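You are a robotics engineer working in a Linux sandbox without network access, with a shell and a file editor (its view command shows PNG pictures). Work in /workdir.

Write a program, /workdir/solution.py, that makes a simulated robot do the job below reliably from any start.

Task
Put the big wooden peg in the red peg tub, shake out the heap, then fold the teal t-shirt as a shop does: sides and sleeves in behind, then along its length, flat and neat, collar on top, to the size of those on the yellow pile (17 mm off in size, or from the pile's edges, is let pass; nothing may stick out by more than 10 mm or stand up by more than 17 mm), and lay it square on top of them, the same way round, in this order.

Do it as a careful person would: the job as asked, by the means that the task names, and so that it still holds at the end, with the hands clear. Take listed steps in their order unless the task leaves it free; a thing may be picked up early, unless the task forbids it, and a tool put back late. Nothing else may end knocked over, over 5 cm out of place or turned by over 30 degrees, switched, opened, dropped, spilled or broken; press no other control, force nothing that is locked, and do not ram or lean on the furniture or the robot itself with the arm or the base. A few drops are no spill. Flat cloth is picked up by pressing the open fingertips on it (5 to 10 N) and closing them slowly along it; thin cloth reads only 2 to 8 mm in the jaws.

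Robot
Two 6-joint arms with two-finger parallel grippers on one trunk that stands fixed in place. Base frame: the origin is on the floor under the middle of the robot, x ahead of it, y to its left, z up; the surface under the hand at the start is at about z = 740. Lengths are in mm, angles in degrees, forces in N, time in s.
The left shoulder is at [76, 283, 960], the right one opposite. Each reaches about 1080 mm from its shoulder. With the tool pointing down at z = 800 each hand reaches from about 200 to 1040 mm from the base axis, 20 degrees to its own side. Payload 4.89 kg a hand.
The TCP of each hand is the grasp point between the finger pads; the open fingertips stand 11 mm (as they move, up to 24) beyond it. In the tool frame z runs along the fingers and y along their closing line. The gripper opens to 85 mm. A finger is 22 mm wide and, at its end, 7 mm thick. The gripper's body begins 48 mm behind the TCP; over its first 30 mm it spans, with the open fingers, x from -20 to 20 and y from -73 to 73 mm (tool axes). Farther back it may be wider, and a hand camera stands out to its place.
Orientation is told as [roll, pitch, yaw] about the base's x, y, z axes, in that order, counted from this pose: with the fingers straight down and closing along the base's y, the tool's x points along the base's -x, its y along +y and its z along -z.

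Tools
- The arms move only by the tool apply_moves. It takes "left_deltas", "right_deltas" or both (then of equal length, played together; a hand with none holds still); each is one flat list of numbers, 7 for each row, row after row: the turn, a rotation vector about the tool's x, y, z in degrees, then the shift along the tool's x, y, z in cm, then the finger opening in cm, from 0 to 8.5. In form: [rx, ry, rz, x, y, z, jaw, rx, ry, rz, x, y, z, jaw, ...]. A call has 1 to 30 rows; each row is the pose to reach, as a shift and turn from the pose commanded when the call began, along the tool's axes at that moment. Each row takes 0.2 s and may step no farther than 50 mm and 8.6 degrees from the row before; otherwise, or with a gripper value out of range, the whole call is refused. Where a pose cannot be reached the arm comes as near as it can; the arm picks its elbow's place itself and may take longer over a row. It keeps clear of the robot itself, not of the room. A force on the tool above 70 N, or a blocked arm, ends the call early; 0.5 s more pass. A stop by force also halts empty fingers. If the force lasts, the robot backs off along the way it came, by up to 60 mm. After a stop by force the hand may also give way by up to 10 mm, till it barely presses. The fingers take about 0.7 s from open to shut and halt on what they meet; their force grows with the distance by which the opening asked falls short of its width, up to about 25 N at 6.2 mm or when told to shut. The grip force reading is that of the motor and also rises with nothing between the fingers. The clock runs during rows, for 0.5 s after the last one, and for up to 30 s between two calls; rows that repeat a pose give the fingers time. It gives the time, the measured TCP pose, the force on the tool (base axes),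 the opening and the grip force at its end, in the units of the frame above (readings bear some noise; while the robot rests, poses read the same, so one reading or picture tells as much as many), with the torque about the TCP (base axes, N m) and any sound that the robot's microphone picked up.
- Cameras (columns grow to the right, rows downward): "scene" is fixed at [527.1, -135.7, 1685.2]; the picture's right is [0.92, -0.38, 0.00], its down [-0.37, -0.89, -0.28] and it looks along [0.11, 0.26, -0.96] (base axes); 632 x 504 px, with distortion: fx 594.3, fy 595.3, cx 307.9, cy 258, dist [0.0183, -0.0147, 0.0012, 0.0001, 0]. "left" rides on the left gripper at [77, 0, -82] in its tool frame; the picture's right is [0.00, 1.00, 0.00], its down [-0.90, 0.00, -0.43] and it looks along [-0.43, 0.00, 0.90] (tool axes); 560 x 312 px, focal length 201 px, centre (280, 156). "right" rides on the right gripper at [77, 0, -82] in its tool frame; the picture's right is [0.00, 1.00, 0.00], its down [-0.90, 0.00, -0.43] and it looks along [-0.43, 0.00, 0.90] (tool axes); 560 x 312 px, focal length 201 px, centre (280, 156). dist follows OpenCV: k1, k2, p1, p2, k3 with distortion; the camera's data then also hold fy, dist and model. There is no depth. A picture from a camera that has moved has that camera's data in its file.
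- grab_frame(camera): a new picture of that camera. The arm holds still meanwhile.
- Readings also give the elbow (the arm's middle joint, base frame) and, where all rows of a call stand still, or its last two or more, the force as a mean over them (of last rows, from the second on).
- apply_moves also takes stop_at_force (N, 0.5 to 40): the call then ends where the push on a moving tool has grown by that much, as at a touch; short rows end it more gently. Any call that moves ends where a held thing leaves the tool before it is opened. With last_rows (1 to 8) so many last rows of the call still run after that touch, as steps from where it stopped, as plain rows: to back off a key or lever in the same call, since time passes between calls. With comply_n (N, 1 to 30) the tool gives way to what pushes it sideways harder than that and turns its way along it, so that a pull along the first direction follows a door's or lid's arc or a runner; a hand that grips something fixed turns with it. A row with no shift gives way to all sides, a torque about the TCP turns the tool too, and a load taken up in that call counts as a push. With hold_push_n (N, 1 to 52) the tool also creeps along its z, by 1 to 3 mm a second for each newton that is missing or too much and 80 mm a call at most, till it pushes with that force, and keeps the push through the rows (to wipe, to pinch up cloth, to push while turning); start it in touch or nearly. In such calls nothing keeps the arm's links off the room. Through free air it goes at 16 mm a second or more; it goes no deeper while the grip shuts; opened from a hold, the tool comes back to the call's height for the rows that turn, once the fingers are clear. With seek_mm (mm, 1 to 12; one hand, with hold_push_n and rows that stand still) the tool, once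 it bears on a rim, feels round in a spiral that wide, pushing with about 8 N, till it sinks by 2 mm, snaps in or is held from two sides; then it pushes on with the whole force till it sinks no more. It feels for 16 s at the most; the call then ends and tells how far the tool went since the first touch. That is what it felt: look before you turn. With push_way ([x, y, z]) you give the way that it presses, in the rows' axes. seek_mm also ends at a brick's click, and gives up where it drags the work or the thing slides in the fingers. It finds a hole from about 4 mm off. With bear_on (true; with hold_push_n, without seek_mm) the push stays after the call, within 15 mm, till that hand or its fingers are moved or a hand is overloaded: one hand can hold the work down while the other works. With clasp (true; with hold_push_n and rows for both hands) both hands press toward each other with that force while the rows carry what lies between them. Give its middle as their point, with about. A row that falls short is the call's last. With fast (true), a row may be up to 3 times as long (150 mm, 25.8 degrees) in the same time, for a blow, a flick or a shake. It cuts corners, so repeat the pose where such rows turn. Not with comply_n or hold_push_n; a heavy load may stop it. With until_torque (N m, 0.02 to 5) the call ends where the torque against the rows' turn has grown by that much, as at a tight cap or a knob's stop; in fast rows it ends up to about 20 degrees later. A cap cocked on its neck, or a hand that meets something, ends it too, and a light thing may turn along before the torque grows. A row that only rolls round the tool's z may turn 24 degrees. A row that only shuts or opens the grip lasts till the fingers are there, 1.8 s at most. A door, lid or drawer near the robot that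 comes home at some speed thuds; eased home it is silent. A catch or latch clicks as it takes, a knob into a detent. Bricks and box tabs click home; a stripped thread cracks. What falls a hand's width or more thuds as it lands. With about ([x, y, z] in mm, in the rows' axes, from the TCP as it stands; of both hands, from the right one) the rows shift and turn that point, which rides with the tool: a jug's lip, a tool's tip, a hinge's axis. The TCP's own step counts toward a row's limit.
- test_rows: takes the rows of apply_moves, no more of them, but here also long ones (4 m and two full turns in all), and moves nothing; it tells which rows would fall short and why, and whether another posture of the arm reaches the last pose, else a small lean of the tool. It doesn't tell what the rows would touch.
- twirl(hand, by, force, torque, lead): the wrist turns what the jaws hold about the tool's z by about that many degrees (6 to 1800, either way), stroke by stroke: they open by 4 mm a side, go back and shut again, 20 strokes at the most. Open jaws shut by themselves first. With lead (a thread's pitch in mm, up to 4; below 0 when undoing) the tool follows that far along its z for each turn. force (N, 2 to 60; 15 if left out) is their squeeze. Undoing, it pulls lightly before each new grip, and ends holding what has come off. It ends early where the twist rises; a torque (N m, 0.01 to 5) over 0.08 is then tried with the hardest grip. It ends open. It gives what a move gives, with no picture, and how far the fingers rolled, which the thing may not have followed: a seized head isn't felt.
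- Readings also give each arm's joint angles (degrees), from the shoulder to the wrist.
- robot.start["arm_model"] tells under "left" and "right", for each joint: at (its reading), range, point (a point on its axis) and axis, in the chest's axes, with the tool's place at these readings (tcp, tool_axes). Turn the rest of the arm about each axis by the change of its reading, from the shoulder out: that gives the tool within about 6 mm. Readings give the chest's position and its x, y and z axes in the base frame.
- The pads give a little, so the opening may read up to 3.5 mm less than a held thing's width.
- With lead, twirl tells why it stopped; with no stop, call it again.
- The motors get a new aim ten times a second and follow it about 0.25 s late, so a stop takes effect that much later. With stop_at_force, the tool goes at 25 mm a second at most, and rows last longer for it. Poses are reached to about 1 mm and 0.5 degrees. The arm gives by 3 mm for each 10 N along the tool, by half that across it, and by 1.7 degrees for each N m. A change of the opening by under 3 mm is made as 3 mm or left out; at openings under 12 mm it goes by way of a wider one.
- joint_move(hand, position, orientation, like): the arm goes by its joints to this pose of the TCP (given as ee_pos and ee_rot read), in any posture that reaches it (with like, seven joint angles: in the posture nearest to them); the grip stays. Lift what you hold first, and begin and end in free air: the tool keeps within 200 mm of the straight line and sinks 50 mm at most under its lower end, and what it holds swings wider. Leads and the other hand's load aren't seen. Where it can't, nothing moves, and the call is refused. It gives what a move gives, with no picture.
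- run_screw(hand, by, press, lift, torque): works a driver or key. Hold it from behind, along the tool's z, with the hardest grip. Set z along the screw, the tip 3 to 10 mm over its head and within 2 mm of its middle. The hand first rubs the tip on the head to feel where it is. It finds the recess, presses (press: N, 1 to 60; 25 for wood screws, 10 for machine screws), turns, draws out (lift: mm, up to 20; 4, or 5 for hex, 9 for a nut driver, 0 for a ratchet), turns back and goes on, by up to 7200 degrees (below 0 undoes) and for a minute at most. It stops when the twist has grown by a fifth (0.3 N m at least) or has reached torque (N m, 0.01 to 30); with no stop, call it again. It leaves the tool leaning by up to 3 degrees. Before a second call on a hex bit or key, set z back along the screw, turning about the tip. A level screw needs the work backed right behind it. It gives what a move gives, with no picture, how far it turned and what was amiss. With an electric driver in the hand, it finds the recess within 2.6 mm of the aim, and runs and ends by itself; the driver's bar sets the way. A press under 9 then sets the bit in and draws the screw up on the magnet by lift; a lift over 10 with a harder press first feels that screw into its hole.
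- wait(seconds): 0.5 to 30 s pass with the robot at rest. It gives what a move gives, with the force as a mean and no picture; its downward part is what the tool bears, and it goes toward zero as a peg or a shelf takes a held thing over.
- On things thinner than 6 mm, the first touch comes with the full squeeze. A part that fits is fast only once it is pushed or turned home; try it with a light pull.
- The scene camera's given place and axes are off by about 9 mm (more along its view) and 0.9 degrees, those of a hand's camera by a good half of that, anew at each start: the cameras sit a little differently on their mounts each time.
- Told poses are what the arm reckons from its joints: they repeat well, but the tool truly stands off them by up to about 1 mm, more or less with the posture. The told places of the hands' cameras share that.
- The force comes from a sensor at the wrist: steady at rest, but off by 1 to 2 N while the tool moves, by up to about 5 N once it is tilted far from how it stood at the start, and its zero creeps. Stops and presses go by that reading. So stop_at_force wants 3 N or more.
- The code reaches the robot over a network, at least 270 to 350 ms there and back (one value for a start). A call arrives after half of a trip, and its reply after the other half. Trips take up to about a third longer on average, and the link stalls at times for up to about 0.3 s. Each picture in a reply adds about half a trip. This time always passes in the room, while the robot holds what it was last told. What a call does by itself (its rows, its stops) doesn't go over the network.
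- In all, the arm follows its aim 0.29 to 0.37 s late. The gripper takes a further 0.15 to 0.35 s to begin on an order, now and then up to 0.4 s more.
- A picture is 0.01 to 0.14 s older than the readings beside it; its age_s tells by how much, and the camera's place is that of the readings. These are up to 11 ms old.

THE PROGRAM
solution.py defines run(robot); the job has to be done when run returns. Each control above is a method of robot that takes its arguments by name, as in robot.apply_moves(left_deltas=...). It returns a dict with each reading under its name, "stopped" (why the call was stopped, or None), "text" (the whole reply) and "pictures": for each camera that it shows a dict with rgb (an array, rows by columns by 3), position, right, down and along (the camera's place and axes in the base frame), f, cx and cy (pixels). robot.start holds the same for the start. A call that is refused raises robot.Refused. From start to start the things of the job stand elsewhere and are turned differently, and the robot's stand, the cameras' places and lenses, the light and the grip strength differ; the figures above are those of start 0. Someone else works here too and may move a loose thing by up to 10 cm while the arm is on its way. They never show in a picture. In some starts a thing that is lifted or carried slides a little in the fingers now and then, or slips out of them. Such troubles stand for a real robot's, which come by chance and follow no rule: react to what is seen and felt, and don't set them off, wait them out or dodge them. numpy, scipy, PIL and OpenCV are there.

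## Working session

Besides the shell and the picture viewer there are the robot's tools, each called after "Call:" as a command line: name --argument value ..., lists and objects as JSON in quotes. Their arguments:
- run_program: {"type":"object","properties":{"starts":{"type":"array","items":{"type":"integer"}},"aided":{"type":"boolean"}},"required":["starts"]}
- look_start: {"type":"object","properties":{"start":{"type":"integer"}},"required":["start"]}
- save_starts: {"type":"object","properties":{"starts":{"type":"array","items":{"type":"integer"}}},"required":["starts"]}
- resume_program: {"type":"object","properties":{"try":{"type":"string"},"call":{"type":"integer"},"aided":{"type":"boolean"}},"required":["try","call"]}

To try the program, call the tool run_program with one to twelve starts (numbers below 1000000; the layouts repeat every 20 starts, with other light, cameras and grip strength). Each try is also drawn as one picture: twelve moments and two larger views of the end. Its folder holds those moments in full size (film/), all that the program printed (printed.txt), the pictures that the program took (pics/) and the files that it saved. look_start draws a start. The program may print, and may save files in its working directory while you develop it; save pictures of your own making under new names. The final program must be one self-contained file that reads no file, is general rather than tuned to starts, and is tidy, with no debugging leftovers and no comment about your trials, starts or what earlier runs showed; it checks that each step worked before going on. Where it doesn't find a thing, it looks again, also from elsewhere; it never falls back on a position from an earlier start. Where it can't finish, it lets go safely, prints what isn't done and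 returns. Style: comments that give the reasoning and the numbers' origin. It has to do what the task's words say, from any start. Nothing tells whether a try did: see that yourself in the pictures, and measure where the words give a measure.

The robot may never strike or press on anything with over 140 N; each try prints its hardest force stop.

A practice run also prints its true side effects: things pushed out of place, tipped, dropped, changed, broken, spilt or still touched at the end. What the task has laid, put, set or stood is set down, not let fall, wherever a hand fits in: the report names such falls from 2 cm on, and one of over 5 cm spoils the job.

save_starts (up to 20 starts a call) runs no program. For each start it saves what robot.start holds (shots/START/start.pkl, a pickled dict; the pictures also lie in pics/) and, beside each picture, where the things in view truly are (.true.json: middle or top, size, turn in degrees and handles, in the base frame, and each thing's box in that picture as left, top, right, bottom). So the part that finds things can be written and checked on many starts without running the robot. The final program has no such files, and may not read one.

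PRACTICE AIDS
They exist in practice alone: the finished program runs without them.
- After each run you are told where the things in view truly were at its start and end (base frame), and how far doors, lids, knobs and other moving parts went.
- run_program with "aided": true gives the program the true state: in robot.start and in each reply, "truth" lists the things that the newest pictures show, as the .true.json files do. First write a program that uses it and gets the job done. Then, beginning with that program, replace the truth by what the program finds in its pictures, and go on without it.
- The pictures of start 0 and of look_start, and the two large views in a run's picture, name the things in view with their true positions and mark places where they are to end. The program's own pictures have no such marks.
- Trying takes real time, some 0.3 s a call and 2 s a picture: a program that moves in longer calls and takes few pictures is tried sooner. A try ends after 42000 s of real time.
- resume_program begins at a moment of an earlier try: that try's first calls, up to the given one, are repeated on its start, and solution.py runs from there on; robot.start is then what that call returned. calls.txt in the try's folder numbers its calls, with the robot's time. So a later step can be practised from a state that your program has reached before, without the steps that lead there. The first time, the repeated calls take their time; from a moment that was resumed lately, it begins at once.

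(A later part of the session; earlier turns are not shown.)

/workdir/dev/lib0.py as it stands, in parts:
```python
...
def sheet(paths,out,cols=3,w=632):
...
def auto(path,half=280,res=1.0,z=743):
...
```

Call:
run_program --starts '[2,6,10,13,14,1,19,5,18,22,26,33]' --aided true

```text
start 2: the program ran to its end; ended at 209 s after 79 calls; force stops 0; side effects: none; picture: runs/005_start2/film.png
truly, at the start (base frame, mm): big wooden peg middle [476.0, 229.0, 748.0], turned -119.0 degrees; tub top [551.0, 404.0, 744.0], turned -89.0 degrees; teal t-shirt middle [609.0, 2.0, 772.0], its own corners (two of the hem, then the upper outer ends) [[605.0, 81.0, 741.0], [613.0, 9.0, 741.0], [511.0, -48.0, 741.0], [686.0, 57.0, 741.0]], the middle of its top edge [587.0, -82.0, 745.0], 20% lying open; red peg tub middle [551.0, 404.0, 760.0], turned -89.0 degrees; folded yellow t-shirt middle [555.0, -330.0, 781.0], turned -77.0 degrees; folded yellow t-shirt middle [551.0, -337.0, 760.0], turned -79.0 degrees; airing board middle [555.0, -335.0, 745.0], turned -78.0 degrees
truly, at the end (base frame, mm): big wooden peg middle [551.0, 404.0, 752.0], turned -179.0 degrees; tub top [551.0, 404.0, 744.0], turned -89.0 degrees; teal t-shirt middle [561.0, -328.0, 809.0], its own corners (two of the hem, then the upper outer ends) [[626.0, -251.0, 793.0], [639.0, -330.0, 804.0], [689.0, -375.0, 782.0], [646.0, -225.0, 779.0]], the middle of its top edge [615.0, -314.0, 797.0], 28% lying open; folded yellow t-shirt middle [555.0, -330.0, 781.0], turned -77.0 degrees; folded yellow t-shirt middle [551.0, -337.0, 760.0], turned -79.0 degrees; airing board middle [555.0, -335.0, 745.0], turned -78.0 degrees; red peg tub middle [551.0, 404.0, 760.0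], turned -89.0 degrees
2 (0, 0, 'hem') 861.0

start 6: the program ran to its end; ended at 215 s after 79 calls; force stops 0; side effects: none; picture: runs/005_start6/film.png
truly, at the start (base frame, mm): big wooden peg middle [445.0, 244.0, 748.0], turned -87.0 degrees; tub top [519.0, 401.0, 744.0], turned -91.0 degrees; teal t-shirt middle [559.0, 2.0, 772.0], its own corners (two of the hem, then the upper outer ends) [[555.0, 81.0, 741.0], [563.0, 9.0, 741.0], [461.0, -48.0, 741.0], [636.0, 57.0, 741.0]], the middle of its top edge [537.0, -82.0, 745.0], 20% lying open; red peg tub middle [519.0, 401.0, 760.0], turned -91.0 degrees; folded yellow t-shirt middle [536.0, -334.0, 781.0], turned -68.0 degrees; folded yellow t-shirt middle [533.0, -342.0, 760.0], turned -71.0 degrees; airing board middle [536.0, -339.0, 745.0], turned -69.0 degrees
truly, at the end (base frame, mm): teal t-shirt middle [528.0, -327.0, 811.0], its own corners (two of the hem, then the upper outer ends) [[575.0, -214.0, 789.0], [623.0, -363.0, 802.0], [673.0, -335.0, 785.0], [531.0, -318.0, 808.0]], the middle of its top edge [591.0, -329.0, 798.0], 27% lying open; folded yellow t-shirt middle [536.0, -334.0, 781.0], turned -68.0 degrees; folded yellow t-shirt middle [533.0, -342.0, 760.0], turned -71.0 degrees; airing board middle [536.0, -339.0, 745.0], turned -69.0 degrees; red peg tub middle [519.0, 401.0, 760.0], turned -91.0 degrees
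6 (1, 0, 'sleeve') 842.0

start 10: the program ran to its end; ended at 204 s after 79 calls; force stops 0; side effects: none; picture: runs/005_start10/film.png
truly, at the start (base frame, mm): big wooden peg middle [537.0, 317.0, 748.0], turned 47.0 degrees; tub top [606.0, 442.0, 744.0], turned -103.0 degrees; teal t-shirt middle [659.0, 52.0, 772.0], its own corners (two of the hem, then the upper outer ends) [[655.0, 131.0, 741.0], [663.0, 59.0, 741.0], [561.0, 3.0, 741.0], [736.0, 107.0, 741.0]], the middle of its top edge [637.0, -32.0, 745.0], 20% lying open; folded yellow t-shirt middle [638.0, -216.0, 781.0], turned -88.0 degrees; folded yellow t-shirt middle [633.0, -222.0, 760.0], turned -91.0 degrees; red peg tub middle [606.0, 442.0, 760.0], turned -103.0 degrees; airing board middle [637.0, -221.0, 745.0], turned -89.0 degrees
truly, at the end (base frame, mm): big wooden peg middle [606.0, 442.0, 752.0], turned -13.0 degrees; tub top [606.0, 442.0, 744.0], turned -103.0 degrees; teal t-shirt middle [637.0, -207.0, 809.0], its own corners (two of the hem, then the upper outer ends) [[714.0, -116.0, 779.0], [713.0, -253.0, 803.0], [768.0, -229.0, 805.0], [644.0, -209.0, 820.0]], the middle of its top edge [720.0, -209.0, 807.0], 29% lying open; folded yellow t-shirt middle [638.0, -216.0, 781.0], turned -88.0 degrees; folded yellow t-shirt middle [633.0, -222.0, 760.0], turned -91.0 degrees; airing board middle [637.0, -221.0, 745.0], turned -89.0 degrees; red peg tub middle [606.0, 442.0, 760.0], turned -103.0 degrees
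10 (2, 0, 'hem') 849.0

start 13: the program ran to its end; ended at 183 s after 66 calls; force stops 0; side effects: none; picture: runs/005_start13/film.png
truly, at the start (base frame, mm): big wooden peg middle [465.0, 67.0, 748.0], turned -97.0 degrees; tub top [576.0, 265.0, 744.0], turned -59.0 degrees; teal t-shirt middle [609.0, -148.0, 772.0], its own corners (two of the hem, then the upper outer ends) [[605.0, -69.0, 741.0], [613.0, -141.0, 741.0], [511.0, -198.0, 741.0], [686.0, -93.0, 741.0]], the middle of its top edge [587.0, -232.0, 745.0], 20% lying open; red peg tub middle [576.0, 265.0, 760.0], turned -59.0 degrees; folded yellow t-shirt middle [610.0, -442.0, 781.0], turned -109.0 degrees; folded yellow t-shirt middle [603.0, -446.0, 760.0], turned -111.0 degrees; airing board middle [607.0, -446.0, 745.0], turned -110.0 degrees
truly, at the end (base frame, mm): big wooden peg middle [574.0, 264.0, 752.0], turned -149.0 degrees; tub top [576.0, 265.0, 744.0], turned -59.0 degrees; teal t-shirt middle [602.0, -447.0, 815.0], its own corners (two of the hem, then the upper outer ends) [[701.0, -415.0, 793.0], [634.0, -580.0, 800.0], [587.0, -459.0, 797.0], [700.0, -443.0, 809.0]], the middle of its top edge [669.0, -446.0, 794.0], 23% lying open; folded yellow t-shirt middle [610.0, -442.0, 781.0], turned -109.0 degrees; folded yellow t-shirt middle [603.0, -446.0, 760.0], turned -111.0 degrees; airing board middle [607.0, -446.0, 745.0], turned -110.0 degrees; red peg tub middle [576.0, 265.0, 760.0], turned -59.0 degrees
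13 (3, 0, 'two') 867.0

start 14: the program ran to its end; ended at 213 s after 78 calls; force stops 0; side effects: none; picture: runs/005_start14/film.png
truly, at the start (base frame, mm): big wooden peg middle [518.0, 192.0, 748.0], turned -127.0 degrees; tub top [624.0, 407.0, 744.0], turned -82.0 degrees; teal t-shirt middle [659.0, 2.0, 772.0], its own corners (two of the hem, then the upper outer ends) [[655.0, 81.0, 741.0], [663.0, 9.0, 741.0], [561.0, -48.0, 741.0], [736.0, 57.0, 741.0]], the middle of its top edge [637.0, -82.0, 745.0], 20% lying open; folded yellow t-shirt middle [630.0, -255.0, 781.0], turned -98.0 degrees; folded yellow t-shirt middle [624.0, -261.0, 760.0], turned -101.0 degrees; airing board middle [628.0, -260.0, 745.0], turned -99.0 degrees; red peg tub middle [624.0, 407.0, 760.0], turned -82.0 degrees
truly, at the end (base frame, mm): big wooden peg middle [623.0, 407.0, 752.0], turned -171.0 degrees; teal t-shirt middle [633.0, -251.0, 807.0], its own corners (two of the hem, then the upper outer ends) [[723.0, -204.0, 794.0], [688.0, -297.0, 793.0], [684.0, -375.0, 772.0], [763.0, -228.0, 777.0]], the middle of its top edge [700.0, -233.0, 799.0], 30% lying open; folded yellow t-shirt middle [630.0, -255.0, 781.0], turned -98.0 degrees; folded yellow t-shirt middle [624.0, -261.0, 760.0], turned -101.0 degrees; airing board middle [628.0, -260.0, 745.0], turned -99.0 degrees; red peg tub middle [624.0, 407.0, 760.0], turned -82.0 degrees
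14 (3, 1, 'sleeve') 842.0

start 1: the program ran to its end; ended at 220 s after 78 calls; force stops 0; side effects: none; picture: runs/005_start1/film.png
truly, at the start (base frame, mm): big wooden peg middle [571.0, 235.0, 748.0], turned 60.0 degrees; tub top [701.0, 423.0, 744.0], turned -68.0 degrees; teal t-shirt middle [709.0, 2.0, 772.0], its own corners (two of the hem, then the upper outer ends) [[705.0, 81.0, 741.0], [713.0, 9.0, 741.0], [611.0, -48.0, 741.0], [786.0, 57.0, 741.0]], the middle of its top edge [687.0, -82.0, 745.0], 20% lying open; folded yellow t-shirt middle [683.0, -363.0, 781.0], turned -100.0 degrees; red peg tub middle [701.0, 423.0, 760.0], turned -68.0 degrees; folded yellow t-shirt middle [677.0, -368.0, 760.0], turned -103.0 degrees; airing board middle [681.0, -368.0, 745.0], turned -102.0 degrees
truly, at the end (base frame, mm): big wooden peg middle [701.0, 423.0, 752.0], turned 22.0 degrees; teal t-shirt middle [688.0, -352.0, 812.0], its own corners (two of the hem, then the upper outer ends) [[735.0, -332.0, 793.0], [703.0, -358.0, 794.0], [789.0, -453.0, 794.0], [795.0, -282.0, 793.0]], the middle of its top edge [769.0, -366.0, 857.0], 26% lying open; folded yellow t-shirt middle [683.0, -363.0, 781.0], turned -100.0 degrees; folded yellow t-shirt middle [676.0, -368.0, 760.0], turned -103.0 degrees; airing board middle [681.0, -368.0, 745.0], turned -102.0 degrees
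1 (2, 1, 'sleeve') 860.0

start 19: the program crashed; ended at 161 s after 56 calls; force stops 0; side effects: none; picture: runs/005_start19/film.png
truly, at the start (base frame, mm): big wooden peg middle [619.0, 162.0, 748.0], turned -83.0 degrees; tub top [762.0, 360.0, 744.0], turned -118.0 degrees; teal t-shirt middle [759.0, -48.0, 772.0], its own corners (two of the hem, then the upper outer ends) [[755.0, 31.0, 741.0], [763.0, -41.0, 741.0], [661.0, -98.0, 741.0], [836.0, 7.0, 741.0]], the middle of its top edge [737.0, -132.0, 745.0], 20% lying open; red peg tub middle [762.0, 360.0, 760.0], turned -118.0 degrees; folded yellow t-shirt middle [755.0, -327.0, 781.0], turned -58.0 degrees; folded yellow t-shirt middle [753.0, -335.0, 760.0], turned -61.0 degrees
truly, at the end (base frame, mm): big wooden peg middle [763.0, 360.0, 752.0], turned -28.0 degrees; teal t-shirt middle [760.0, 56.0, 748.0], its own corners (two of the hem, then the upper outer ends) [[976.0, 112.0, 755.0], [966.0, 26.0, 747.0], [689.0, 3.0, 757.0], [664.0, 113.0, 767.0]], the middle of its top edge [556.0, 52.0, 742.0], 61% lying open; red peg tub middle [762.0, 360.0, 760.0], turned -118.0 degrees; folded yellow t-shirt middle [755.0, -327.0, 781.0], turned -58.0 degrees; folded yellow t-shirt middle [753.0, -335.0, 760.0], turned -61.0 degrees; airing board middle [756.0, -332.0, 745.0], turned -59.0 degrees
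Traceback (most recent call last):
  File "solution.py", line 396, in run
    fold(a,{h:T+u*(sh-26)+v*SIDE[h]*66 for h in HANDS},T+u*229,u,14,36,0.7,40,TZ+26,{h:-SIDE[h]*90 for h in HANDS},step=30,apart=14)
    ~~~~^^^^^^^^^^^^^^^^^^^^^^^^^^^^^^^^^^^^^^^^^^^^^^^^^^^^^^^^^^^^^^^^^^^^^^^^^^^^^^^^^^^^^^^^^^^^^^^^^^^^^^^^^^^^^^^^^^^^^^^^^^^^
  File "solution.py", line 317, in fold
    G={h:grip_pose(h,H,n,j,near[h],lean=lv[h]) for h,H in holds.items()}
         ~~~~~~~~~^^^^^^^^^^^^^^^^^^^^^^^^^^^^
  File "solution.py", line 294, in grip_pose
    return within_reach(h,Pose(at(hold+n*j/2,z),yaw,vec(*lean),j),left_of(n))
  File "solution.py", line 152, in within_reach
    raise Failed(f"the {hand} hand cannot reach {np.round(pose.tip)}")
<run_path>.Failed: the right hand cannot reach [965.  -5. 743.]

start 5: the program crashed; ended at 160 s after 56 calls; force stops 0; side effects: none; picture: runs/005_start5/film.png
truly, at the start (base frame, mm): big wooden peg middle [634.0, 290.0, 748.0], turned -114.0 degrees; tub top [712.0, 475.0, 744.0], turned -101.0 degrees; teal t-shirt middle [759.0, 52.0, 772.0], its own corners (two of the hem, then the upper outer ends) [[755.0, 131.0, 741.0], [763.0, 59.0, 741.0], [661.0, 2.0, 741.0], [836.0, 107.0, 741.0]], the middle of its top edge [737.0, -32.0, 745.0], 20% lying open; red peg tub middle [712.0, 475.0, 760.0], turned -101.0 degrees; folded yellow t-shirt middle [725.0, -249.0, 781.0], turned -65.0 degrees; folded yellow t-shirt middle [722.0, -256.0, 760.0], turned -67.0 degrees; airing board middle [726.0, -254.0, 745.0], turned -66.0 degrees
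truly, at the end (base frame, mm): big wooden peg middle [712.0, 476.0, 752.0], turned 169.0 degrees; tub top [712.0, 475.0, 744.0], turned -101.0 degrees; teal t-shirt middle [752.0, 119.0, 747.0], its own corners (two of the hem, then the upper outer ends) [[980.0, 216.0, 744.0], [961.0, -26.0, 751.0], [651.0, 44.0, 770.0], [632.0, 223.0, 759.0]], the middle of its top edge [552.0, 104.0, 742.0], 75% lying open; folded yellow t-shirt middle [725.0, -249.0, 781.0], turned -65.0 degrees; folded yellow t-shirt middle [722.0, -256.0, 760.0], turned -67.0 degrees; airing board middle [726.0, -254.0, 745.0], turned -66.0 degrees; red peg tub middle [712.0, 475.0, 760.0], turned -101.0 degrees
Traceback (most recent call last):
  File "solution.py", line 396, in run
    fold(a,{h:T+u*(sh-26)+v*SIDE[h]*66 for h in HANDS},T+u*229,u,14,36,0.7,40,TZ+26,{h:-SIDE[h]*90 for h in HANDS},step=30,apart=14)
    ~~~~^^^^^^^^^^^^^^^^^^^^^^^^^^^^^^^^^^^^^^^^^^^^^^^^^^^^^^^^^^^^^^^^^^^^^^^^^^^^^^^^^^^^^^^^^^^^^^^^^^^^^^^^^^^^^^^^^^^^^^^^^^^^
  File "solution.py", line 317, in fold
    G={h:grip_pose(h,H,n,j,near[h],lean=lv[h]) for h,H in holds.items()}
         ~~~~~~~~~^^^^^^^^^^^^^^^^^^^^^^^^^^^^
  File "solution.py", line 294, in grip_pose
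    return within_reach(h,Pose(at(hold+n*j/2,z),yaw,vec(*lean),j),left_of(n))
  File "solution.py", line 152, in within_reach
    raise Failed(f"the {hand} hand cannot reach {np.round(pose.tip)}")
<run_path>.Failed: the right hand cannot reach [963.  39. 743.]

start 18: the program crashed; ended at 161 s after 56 calls; force stops 0; side effects: none; picture: runs/005_start18/film.png
truly, at the start (base frame, mm): big wooden peg middle [560.0, 277.0, 748.0], turned -84.0 degrees; tub top [692.0, 484.0, 744.0], turned -101.0 degrees; teal t-shirt middle [709.0, 52.0, 772.0], its own corners (two of the hem, then the upper outer ends) [[705.0, 131.0, 741.0], [713.0, 59.0, 741.0], [611.0, 2.0, 741.0], [786.0, 107.0, 741.0]], the middle of its top edge [687.0, -32.0, 745.0], 20% lying open; red peg tub middle [692.0, 484.0, 760.0], turned -101.0 degrees; folded yellow t-shirt middle [690.0, -202.0, 781.0], turned -100.0 degrees; folded yellow t-shirt middle [683.0, -207.0, 760.0], turned -103.0 degrees; airing board middle [688.0, -207.0, 745.0], turned -101.0 degrees
truly, at the end (base frame, mm): big wooden peg middle [692.0, 484.0, 752.0], turned -11.0 degrees; tub top [692.0, 484.0, 744.0], turned -101.0 degrees; teal t-shirt middle [716.0, 180.0, 748.0], its own corners (two of the hem, then the upper outer ends) [[920.0, 312.0, 744.0], [936.0, 109.0, 752.0], [607.0, 103.0, 762.0], [603.0, 210.0, 767.0]], the middle of its top edge [521.0, 132.0, 742.0], 58% lying open; red peg tub middle [692.0, 484.0, 760.0], turned -101.0 degrees; folded yellow t-shirt middle [690.0, -202.0, 781.0], turned -100.0 degrees; folded yellow t-shirt middle [683.0, -207.0, 760.0], turned -103.0 degrees; airing board middle [688.0, -207.0, 745.0], turned -101.0 degrees
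Traceback (most recent call last):
  File "solution.py", line 396, in run
    fold(a,{h:T+u*(sh-26)+v*SIDE[h]*66 for h in HANDS},T+u*229,u,14,36,0.7,40,TZ+26,{h:-SIDE[h]*90 for h in HANDS},step=30,apart=14)
    ~~~~^^^^^^^^^^^^^^^^^^^^^^^^^^^^^^^^^^^^^^^^^^^^^^^^^^^^^^^^^^^^^^^^^^^^^^^^^^^^^^^^^^^^^^^^^^^^^^^^^^^^^^^^^^^^^^^^^^^^^^^^^^^^
  File "solution.py", line 317, in fold
    G={h:grip_pose(h,H,n,j,near[h],lean=lv[h]) for h,H in holds.items()}
         ~~~~~~~~~^^^^^^^^^^^^^^^^^^^^^^^^^^^^
  File "solution.py", line 294, in grip_pose
    return within_reach(h,Pose(at(hold+n*j/2,z),yaw,vec(*lean),j),left_of(n))
  File "solution.py", line 152, in within_reach
    raise Failed(f"the {hand} hand cannot reach {np.round(pose.tip)}")
<run_path>.Failed: the right hand cannot reach [929. 110. 743.]

start 22: the program crashed; ended at 153 s after 54 calls; force stops 0; side effects: none; picture: runs/005_start22/film.png
truly, at the start (base frame, mm): big wooden peg middle [476.0, 229.0, 748.0], turned -119.0 degrees; tub top [551.0, 404.0, 744.0], turned -89.0 degrees; teal t-shirt middle [609.0, 2.0, 772.0], its own corners (two of the hem, then the upper outer ends) [[605.0, 81.0, 741.0], [613.0, 9.0, 741.0], [511.0, -48.0, 741.0], [686.0, 57.0, 741.0]], the middle of its top edge [587.0, -82.0, 745.0], 20% lying open; red peg tub middle [551.0, 404.0, 760.0], turned -89.0 degrees
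truly, at the end (base frame, mm): big wooden peg middle [550.0, 404.0, 752.0], turned -179.0 degrees; tub top [551.0, 404.0, 744.0], turned -89.0 degrees; teal t-shirt middle [543.0, 36.0, 753.0], its own corners (two of the hem, then the upper outer ends) [[499.0, 144.0, 751.0], [466.0, -9.0, 778.0], [491.0, -115.0, 741.0], [522.0, 103.0, 762.0]], the middle of its top edge [418.0, 50.0, 742.0], 36% lying open; red peg tub middle [551.0, 404.0, 760.0], turned -89.0 degrees; folded yellow t-shirt middle [555.0, -330.0, 781.0], turned -77.0 degrees; folded yellow t-shirt middle [551.0, -337.0, 760.0], turned -79.0 degrees; airing board middle [555.0, -335.0, 745.0], turned -78.0 degrees
Traceback (most recent call last):
  File "solution.py", line 400, in run
    pile=max([x for x in robot.start['truth'] if x['name']=='folded yellow t-shirt'],key=lambda x:x['centre'][2])
ValueError: max() iterable argument is empty

start 26: the program ran to its end; ended at 222 s after 78 calls; force stops 0; side effects: none; picture: runs/005_start26/film.png
truly, at the start (base frame, mm): big wooden peg middle [445.0, 244.0, 748.0], turned -87.0 degrees; tub top [519.0, 401.0, 744.0], turned -91.0 degrees; teal t-shirt middle [559.0, 2.0, 772.0], its own corners (two of the hem, then the upper outer ends) [[555.0, 81.0, 741.0], [563.0, 9.0, 741.0], [461.0, -48.0, 741.0], [636.0, 57.0, 741.0]], the middle of its top edge [537.0, -82.0, 745.0], 20% lying open; red peg tub middle [519.0, 401.0, 760.0], turned -91.0 degrees; folded yellow t-shirt middle [536.0, -334.0, 781.0], turned -68.0 degrees; folded yellow t-shirt middle [533.0, -342.0, 760.0], turned -71.0 degrees; airing board middle [536.0, -339.0, 745.0], turned -69.0 degrees
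truly, at the end (base frame, mm): big wooden peg middle [520.0, 401.0, 752.0], turned -1.0 degrees; teal t-shirt middle [536.0, -344.0, 809.0], its own corners (two of the hem, then the upper outer ends) [[560.0, -256.0, 793.0], [664.0, -378.0, 789.0], [498.0, -353.0, 802.0], [626.0, -242.0, 823.0]], the middle of its top edge [617.0, -291.0, 815.0], 30% lying open; folded yellow t-shirt middle [536.0, -334.0, 781.0], turned -68.0 degrees; folded yellow t-shirt middle [533.0, -342.0, 760.0], turned -71.0 degrees; airing board middle [536.0, -339.0, 745.0], turned -69.0 degrees; red peg tub middle [519.0, 401.0, 760.0], turned -91.0 degrees
6 (3, 1, 'sleeve') 854.0

start 33: the program ran to its end; ended at 188 s after 65 calls; force stops 0; side effects: none; picture: runs/005_start33/film.png
truly, at the start (base frame, mm): big wooden peg middle [465.0, 67.0, 748.0], turned -97.0 degrees; tub top [576.0, 265.0, 744.0], turned -59.0 degrees; teal t-shirt middle [609.0, -148.0, 772.0], its own corners (two of the hem, then the upper outer ends) [[605.0, -69.0, 741.0], [613.0, -141.0, 741.0], [511.0, -198.0, 741.0], [686.0, -93.0, 741.0]], the middle of its top edge [587.0, -232.0, 745.0], 20% lying open; red peg tub middle [576.0, 265.0, 760.0], turned -59.0 degrees; folded yellow t-shirt middle [610.0, -442.0, 781.0], turned -109.0 degrees; folded yellow t-shirt middle [603.0, -446.0, 760.0], turned -111.0 degrees; airing board middle [607.0, -446.0, 745.0], turned -110.0 degrees
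truly, at the end (base frame, mm): big wooden peg middle [574.0, 264.0, 752.0], turned -149.0 degrees; tub top [576.0, 265.0, 744.0], turned -59.0 degrees; teal t-shirt middle [607.0, -447.0, 810.0], its own corners (two of the hem, then the upper outer ends) [[714.0, -414.0, 793.0], [635.0, -519.0, 800.0], [629.0, -503.0, 792.0], [745.0, -406.0, 773.0]], the middle of its top edge [676.0, -469.0, 793.0], 28% lying open; folded yellow t-shirt middle [610.0, -442.0, 781.0], turned -109.0 degrees; folded yellow t-shirt middle [603.0, -446.0, 760.0], turned -111.0 degrees; airing board middle [607.0, -446.0, 745.0], turned -110.0 degrees; red peg tub middle [576.0, 265.0, 760.0], turned -59.0 degrees
13 (0, 1, 'two') 845.0
```

```bash
cd /workdir && ls runs/005_start2 && cat runs/005_start2/log.txt && cat dev/lib0.py dev/sheet.py
```

```text
1pass1_left.json
1pass1_left.png
2pinch_left.json
2pinch_left.png
2pinch_right.json
2pinch_right.png
3flat_left.json
3flat_left.png
3side_left.json
3side_left.png
4half_left.json
4half_left.png
5side_left.json
5side_left.png
5sides_left.json
5sides_left.png
6packet_left.json
6packet_left.png
6side_left.json
6side_left.png
7grip_right.json
7grip_right.png
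8hang_left.json
8hang_left.png
9end_left.json
9end_left.png
9end_right.json
9end_right.png
calls.txt
film
film.png
log.txt
pics
printed.txt
solution.py
(0, 0, 'hem')
pinched t 23.3 w343 | l [696.0, 58.0, 743.0] y-90 l[0.0, 0.0] F[-0.2, 0.7, 6.8] gap 2.6 g21.7 | r [536.0, -50.0, 741.0] y48 l[0.0, 0.0] F[0.2, -0.7, 6.9] gap 4.8 g14.3 clr 64
lifted t 27.1 w508 | l [409.0, 312.0, 1123.0] y-90 l[0.0, 0.0] F[0.2, -1.7, -1.4] gap 2.6 g21.5 | r [410.0, -133.0, 1123.0] y90 l[0.0, 0.0] F[-0.3, 1.6, -0.6] gap 4.8 g14.3 clr 353
laid t 32.9 w732 | l [710.0, 312.0, 760.0] y-90 l[0.0, 0.0] F[-0.6, -1.0, 0.7] gap 2.6 g22.5 | r [710.0, -132.0, 760.0] y90 l[0.0, 0.0] F[-0.5, 1.4, 0.1] gap 4.8 g14.2 clr 354
1pass1 {'own_corners': [[450.0, 194.0, 743.0], [492.0, -93.0, 742.0], [710.0, -156.0, 748.0], [714.0, 290.0, 741.0]], 'neck': [646.0, 47.0, 742.0], 'top_z': 773.0, 'lies_open': 0.61, 'corners': [[732.0, -157.0, 759.0], [734.0, 298.0, 746.0], [448.0, 194.0, 753.0], [488.0, -100.0, 749.0]]}
pinched t 51.4 w1154 | l [454.0, 179.0, 740.0] y-82 l[0.0, 0.0] F[0.2, 0.9, 6.9] gap 4.5 g5.2 | r [492.0, -77.0, 740.0] y98 l[0.0, 0.0] F[1.2, -0.4, 6.8] gap 3.8 g4.7 clr 169
2pinch {'own_corners': [[447.0, 197.0, 742.0], [491.0, -92.0, 741.0], [710.0, -156.0, 748.0], [714.0, 290.0, 741.0]], 'neck': [645.0, 47.0, 742.0], 'top_z': 772.0, 'lies_open': 0.62, 'corners': [[731.0, -156.0, 759.0], [734.0, 298.0, 746.0], [447.0, 197.0, 742.0], [494.0, -99.0, 744.0]]}
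hang t 55.9 w1332 | l [389.0, 226.0, 1213.0] y-90 l[0.0, 0.0] F[0.2, 0.1, -0.8] gap 3.2 g2.9 | r [388.0, -46.0, 1213.0] y90 l[0.0, 0.0] F[0.0, -0.2, -0.7] gap 3.8 g4.7 clr 182
laid t 64.0 w1587 | l [807.0, 227.0, 748.0] y-90 l[0.0, 0.0] F[0.0, 0.2, 0.1] gap 3.2 g3.7 | r [807.0, -46.0, 748.0] y90 l[0.0, 0.0] F[-0.9, -0.3, 0.5] gap 3.8 g5.0 clr 182
3flat {'own_corners': [[813.0, 237.0, 755.0], [825.0, -61.0, 752.0], [488.0, -157.0, 751.0], [476.0, 320.0, 749.0]], 'neck': [390.0, 76.0, 742.0], 'top_z': 762.0, 'lies_open': 1.0, 'corners': [[826.0, -65.0, 743.0], [818.0, 242.0, 746.0], [476.0, 320.0, 749.0], [492.0, -166.0, 749.0]]}
3side {'own_corners': [[813.0, 237.0, 755.0], [825.0, -61.0, 752.0], [488.0, -157.0, 751.0], [476.0, 320.0, 749.0]], 'neck': [390.0, 76.0, 742.0], 'top_z': 762.0, 'lies_open': 1.0, 'corners': [[826.0, -65.0, 743.0], [818.0, 242.0, 746.0], [476.0, 320.0, 749.0], [492.0, -166.0, 749.0]]}
pinched t 83.3 w1842 | l [796.0, 216.0, 739.0] y2 l[0.0, 0.0] F[0.9, -1.1, 8.5] gap 3.8 g7.4 | r [500.0, -240.0, 1050.0] y0 l[0.0, 0.0] F[-0.5, -0.1, -0.2] gap 85.1 g0.1 clr 395
folded t 85.9 w1920 | l [797.0, 153.0, 754.0] y2 l[-1.0, 30.0] F[1.4, 0.0, -1.1] gap 3.5 g7.0 | r [500.0, -240.0, 1050.0] y0 l[0.0, 0.0] F[-0.5, -0.2, -0.8] gap 85.1 g0.0 clr 256
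pinched t 98.9 w2082 | l [450.0, 420.0, 949.0] y0 l[0.0, 0.0] F[0.4, 0.1, 0.1] gap 30.4 g0.1 | r [808.0, -41.0, 740.0] y2 l[0.0, 0.0] F[-1.5, 0.7, 7.7] gap 3.5 g5.2 clr 415
folded t 101.5 w2148 | l [450.0, 420.0, 949.0] y0 l[0.0, 0.0] F[0.1, 0.7, -0.1] gap 30.4 g0.1 | r [804.0, 21.0, 753.0] y2 l[6.0, -27.0] F[-0.9, 1.2, 0.6] gap 2.9 g3.2 clr 301
4half {'own_corners': [[819.0, 144.0, 760.0], [821.0, 20.0, 761.0], [516.0, -154.0, 752.0], [503.0, 317.0, 749.0]], 'neck': [397.0, 73.0, 742.0], 'top_z': 769.0, 'lies_open': 0.85, 'corners': [[825.0, 184.0, 744.0], [513.0, 323.0, 746.0], [386.0, 17.0, 742.0], [528.0, -162.0, 747.0]]}
pinched t 118.9 w2392 | l [451.0, 420.0, 950.0] y0 l[0.0, 0.0] F[-0.2, 0.0, 0.3] gap 29.4 g0.2 | r [516.0, -95.0, 740.0] y2 l[0.0, 0.0] F[-0.1, -2.4, 8.5] gap 2.6 g23.6 clr 399
folded t 122.0 w2480 | l [451.0, 420.0, 950.0] y0 l[0.0, 0.0] F[-0.1, -0.4, -0.1] gap 29.4 g0.1 | r [510.0, 58.0, 756.0] y2 l[1.0, -30.0] F[-1.1, 0.7, 0.4] gap 1.9 g23.2 clr 119
pinched t 134.0 w2653 | l [506.0, 253.0, 739.0] y2 l[0.0, 0.0] F[0.2, 0.5, 7.8] gap 2.6 g5.3 | r [450.0, -240.0, 950.0] y0 l[0.0, 0.0] F[0.2, -0.2, -0.2] gap 30.1 g0.1 clr 383
folded t 137.1 w2744 | l [509.0, 100.0, 756.0] y2 l[-1.0, 30.0] F[1.9, -0.2, -0.2] gap 2.6 g5.8 | r [450.0, -240.0, 950.0] y0 l[0.0, 0.0] F[0.0, -0.2, -0.2] gap 30.1 g0.0 clr 102
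5sides {'own_corners': [[812.0, 124.0, 755.0], [824.0, -13.0, 752.0], [503.0, 13.0, 765.0], [522.0, 125.0, 775.0]], 'neck': [396.0, 73.0, 742.0], 'top_z': 793.0, 'lies_open': 0.61, 'corners': [[832.0, -25.0, 751.0], [825.0, 184.0, 745.0], [418.0, 170.0, 750.0], [406.0, -8.0, 746.0]]}
5side {'own_corners': [[812.0, 124.0, 755.0], [824.0, -13.0, 752.0], [503.0, 13.0, 765.0], [522.0, 125.0, 775.0]], 'neck': [396.0, 73.0, 742.0], 'top_z': 793.0, 'lies_open': 0.61, 'corners': [[832.0, -25.0, 751.0], [825.0, 184.0, 745.0], [418.0, 170.0, 750.0], [406.0, -8.0, 746.0]]}
clr 70.77381307679067
pinched t 157.7 w2981 | l [793.0, 152.0, 743.0] y-88 l[0.0, -14.0] F[0.8, -0.1, 8.6] gap 5.8 g2.9 | r [795.0, 23.0, 743.0] y92 l[-0.0, 14.0] F[2.3, -1.0, 6.9] gap 3.2 g8.7 clr 100
folded t 161.8 w3121 | l [418.0, 143.0, 764.0] y-88 l[29.0, -4.0] F[-2.1, -0.4, -0.1] gap 5.1 g2.3 | r [422.0, 10.0, 764.0] y92 l[40.0, 15.0] F[0.5, 1.1, -2.7] gap 2.9 g8.6 clr -1000
6packet {'own_corners': [[389.0, 118.0, 752.0], [404.0, -2.0, 774.0], [502.0, 15.0, 759.0], [501.0, 132.0, 756.0]], 'neck': [396.0, 72.0, 742.0], 'top_z': 782.0, 'lies_open': 0.31, 'corners': [[596.0, -28.0, 759.0], [595.0, 184.0, 755.0], [398.0, 168.0, 762.0], [397.0, -17.0, 758.0]]}
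6side {'own_corners': [[389.0, 118.0, 752.0], [404.0, -2.0, 774.0], [502.0, 15.0, 759.0], [501.0, 132.0, 756.0]], 'neck': [396.0, 72.0, 742.0], 'top_z': 782.0, 'lies_open': 0.31, 'corners': [[596.0, -28.0, 759.0], [595.0, 184.0, 755.0], [398.0, 168.0, 762.0], [397.0, -17.0, 758.0]]}
pinched t 185.1 w3381 | l [450.0, 420.0, 951.0] y0 l[0.0, 0.0] F[-0.1, 0.0, -0.1] gap 30.1 g0.0 | r [567.0, 81.0, 742.0] y92 l[0.0, 0.0] F[2.4, -0.6, 7.9] gap 6.7 g7.9 clr 247
7grip {'own_corners': [[392.0, 120.0, 751.0], [408.0, -2.0, 774.0], [505.0, 17.0, 759.0], [503.0, 132.0, 756.0]], 'neck': [399.0, 73.0, 742.0], 'top_z': 781.0, 'lies_open': 0.29, 'corners': [[602.0, -16.0, 760.0], [601.0, 170.0, 755.0], [403.0, 169.0, 762.0], [401.0, -17.0, 758.0]]}
over t 191.9 w3584 | l [450.0, 420.0, 951.0] y0 l[0.0, 0.0] F[0.2, 0.0, -0.5] gap 30.1 g0.0 | r [705.0, -296.0, 1021.0] y103 l[0.0, 0.0] F[0.0, -0.1, -0.4] gap 4.8 g22.7 clr 455
8hang {'own_corners': [[686.0, -247.0, 803.0], [658.0, -316.0, 803.0], [706.0, -360.0, 791.0], [734.0, -223.0, 815.0]], 'neck': [678.0, -295.0, 838.0], 'top_z': 1040.0, 'lies_open': 0.15, 'corners': [[775.0, -323.0, 842.0], [709.0, -174.0, 885.0], [623.0, -293.0, 838.0], [707.0, -411.0, 926.0]]}
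on pile t 200.1 w3779 | l [605.0, -0.0, 899.0] y-90 l[0.0, -50.0] F[-1.8, -0.8, 2.6] gap 85.1 g0.1 | r [459.0, -352.0, 804.0] y103 l[13.0, 5.0] F[1.0, 0.1, -0.8] gap 4.8 g23.3 clr 297
9end {'own_corners': [[626.0, -251.0, 793.0], [639.0, -330.0, 804.0], [689.0, -375.0, 782.0], [646.0, -225.0, 779.0]], 'neck': [615.0, -314.0, 797.0], 'top_z': 861.0, 'lies_open': 0.28, 'corners': [[690.0, -385.0, 778.0], [630.0, -211.0, 769.0], [452.0, -290.0, 800.0], [473.0, -401.0, 801.0]]}
import pickle, numpy as np, cv2, json
def proj(pic,P):
    P=np.asarray(P,float); d=P-pic['position']
    x=d@pic['right']; y=d@pic['down']; z=d@pic['along']
    x=x/z;y=y/z
    if 'dist' in pic:
        k1,k2,p1,p2,k3=pic['dist']; r2=x*x+y*y; g=1+k1*r2+k2*r2*r2+k3*r2**3
        x,y=x*g+2*p1*x*y+p2*(r2+2*x*x), y*g+p1*(r2+2*y*y)+2*p2*x*y
    return np.stack([pic['cx']+pic['f']*x, pic['cy']+pic.get('fy',pic['f'])*y],-1), z
def ortho(pic,x0,x1,y0,y1,z,res=1.0):
    xs=np.arange(x1,x0,-res); ys=np.arange(y1,y0,-res)
    X,Y=np.meshgrid(xs,ys,indexing='ij')
    uv,zz=proj(pic,np.stack([X,Y,np.full_like(X,z)],-1))
    uv[zz<=0]=-10
    return cv2.remap(pic['rgb'],uv[...,0].astype(np.float32),uv[...,1].astype(np.float32),cv2.INTER_CUBIC)
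def truth(i):
    th={}
    for cam in('scene','left','right'):
        for t in json.load(open(f'shots/{i}/pics/000_{cam}.true.json'))['things']:
            th.setdefault(t['name'],t)
    return th
def start(i): return pickle.load(open(f'shots/{i}/start.pkl','rb'))
import glob, os
def load(path):
    p=json.load(open(path[:-4]+'.json'))
    p={k:(np.array(v) if isinstance(v,list) else v) for k,v in p.items()}
    p['rgb']=cv2.imread(path)[:,:,::-1].copy(); return p
def sheet(paths,out,cols=3,w=632):
    ims=[]
    for p in paths:
        im=cv2.imread(p) if isinstance(p,str) else p
        im=cv2.resize(im,(w,int(im.shape[0]*w/im.shape[1])),interpolation=cv2.INTER_AREA if im.shape[1]>w else cv2.INTER_CUBIC)
        if isinstance(p,str): cv2.putText(im,p.split('/')[1][-9:]+' '+os.path.basename(p)[:-4],(4,16),0,0.5,(0,255,255),1)
        ims.append(im)
    rows=[]
    for i in range(0,len(ims),cols):
        r=ims[i:i+cols]; H=max(x.shape[0] for x in r)
        r=[np.pad(x,((0,H-x.shape[0]),(0,0),(0,0))) for x in r]+[np.zeros((H,w,3),np.uint8)]*(cols-len(r))
        rows.append(np.hstack(r))
    cv2.imwrite(out,np.vstack(rows))
def pics(run,cam=None):
    return [p for p in sorted(glob.glob(f'{run}/pics/*.png')) if cam is None or p.endswith(cam+'.png')]
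def teal(rgb):
    f=rgb.astype(np.float32); return (f[...,1]-f[...,0])/(f[...,1]+f[...,0]+12)>0.08
def auto(path,half=280,res=1.0,z=743):
    p=load(path); o=ortho(p,200,1300,-500,700,z,4)
    n,l,st,ce=cv2.connectedComponentsWithStats(teal(o).astype(np.uint8))
    if n<2: return np.zeros((int(2*half/res),)*2+(3,),np.uint8)
    k=1+np.argmax(st[1:,4]); cy=700-4*(st[k,0]+st[k,2]/2); cx=1300-4*(st[k,1]+st[k,3]/2)
    im=ortho(p,cx-half,cx+half,cy-half,cy+half,z,res)[:,:,::-1].copy()
    cv2.putText(im,path.split('/')[1].replace('start','')+' '+os.path.basename(path)[:-4]+' (%d,%d)'%(cx,cy),(4,14),0,0.45,(0,255,255),1)
    return im
import sys; sys.path.insert(0,'dev')
from lib0 import *
sheet(sys.argv[4:],sys.argv[1],int(sys.argv[2]),int(sys.argv[3]))
```

```bash
cd /workdir && cat > dev/asheet.py <<'E'
import sys; sys.path.insert(0,'dev')
from lib0 import *
# usage: asheet out cols half res z files...
out,cols,half,res,z=sys.argv[1],int(sys.argv[2]),float(sys.argv[3]),float(sys.argv[4]),float(sys.argv[5])
ims=[auto(p,half,res,z) for p in sys.argv[6:] if os.path.exists(p)]
sheet(ims,out,cols,ims[0].shape[1])
E
S="2 6 10 13 14 1 19 5 18 22 26 33"
python3 dev/asheet.py v/a.png 4 280 1.3 743 $(for s in $S; do echo runs/005_start$s/3flat_left.png; done)
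python3 dev/asheet.py v/b.png 4 260 1.2 748 $(for s in $S; do echo runs/005_start$s/5sides_left.png; done)
for s in $S; do echo $s $(head -1 runs/005_start$s/log.txt) $(grep 3flat runs/005_start$s/log.txt | sed 's/.*top_z/top_z/; s/corners.*//'); done
```

```text
2 (0, 0, 'hem') top_z': 762.0, 'lies_open': 1.0, '
6 (1, 0, 'sleeve') top_z': 766.0, 'lies_open': 0.99, '
10 (2, 0, 'hem') top_z': 769.0, 'lies_open': 0.85, '
13 (3, 0, 'two') top_z': 768.0, 'lies_open': 0.79, '
14 (3, 1, 'sleeve') top_z': 769.0, 'lies_open': 0.79, '
1 (2, 1, 'sleeve') top_z': 767.0, 'lies_open': 0.78, '
19 (1, 1, 'hem') top_z': 762.0, 'lies_open': 1.0, '
5 (0, 1, 'hem') top_z': 764.0, 'lies_open': 0.93, '
18 (1, 0, 'sleeve') top_z': 771.0, 'lies_open': 0.98, '
22 (2, 0, 'two') top_z': 769.0, 'lies_open': 0.81, '
26 (3, 1, 'sleeve') top_z': 777.0, 'lies_open': 0.8, '
33 (0, 1, 'two') top_z': 769.0, 'lies_open': 0.97, '
```

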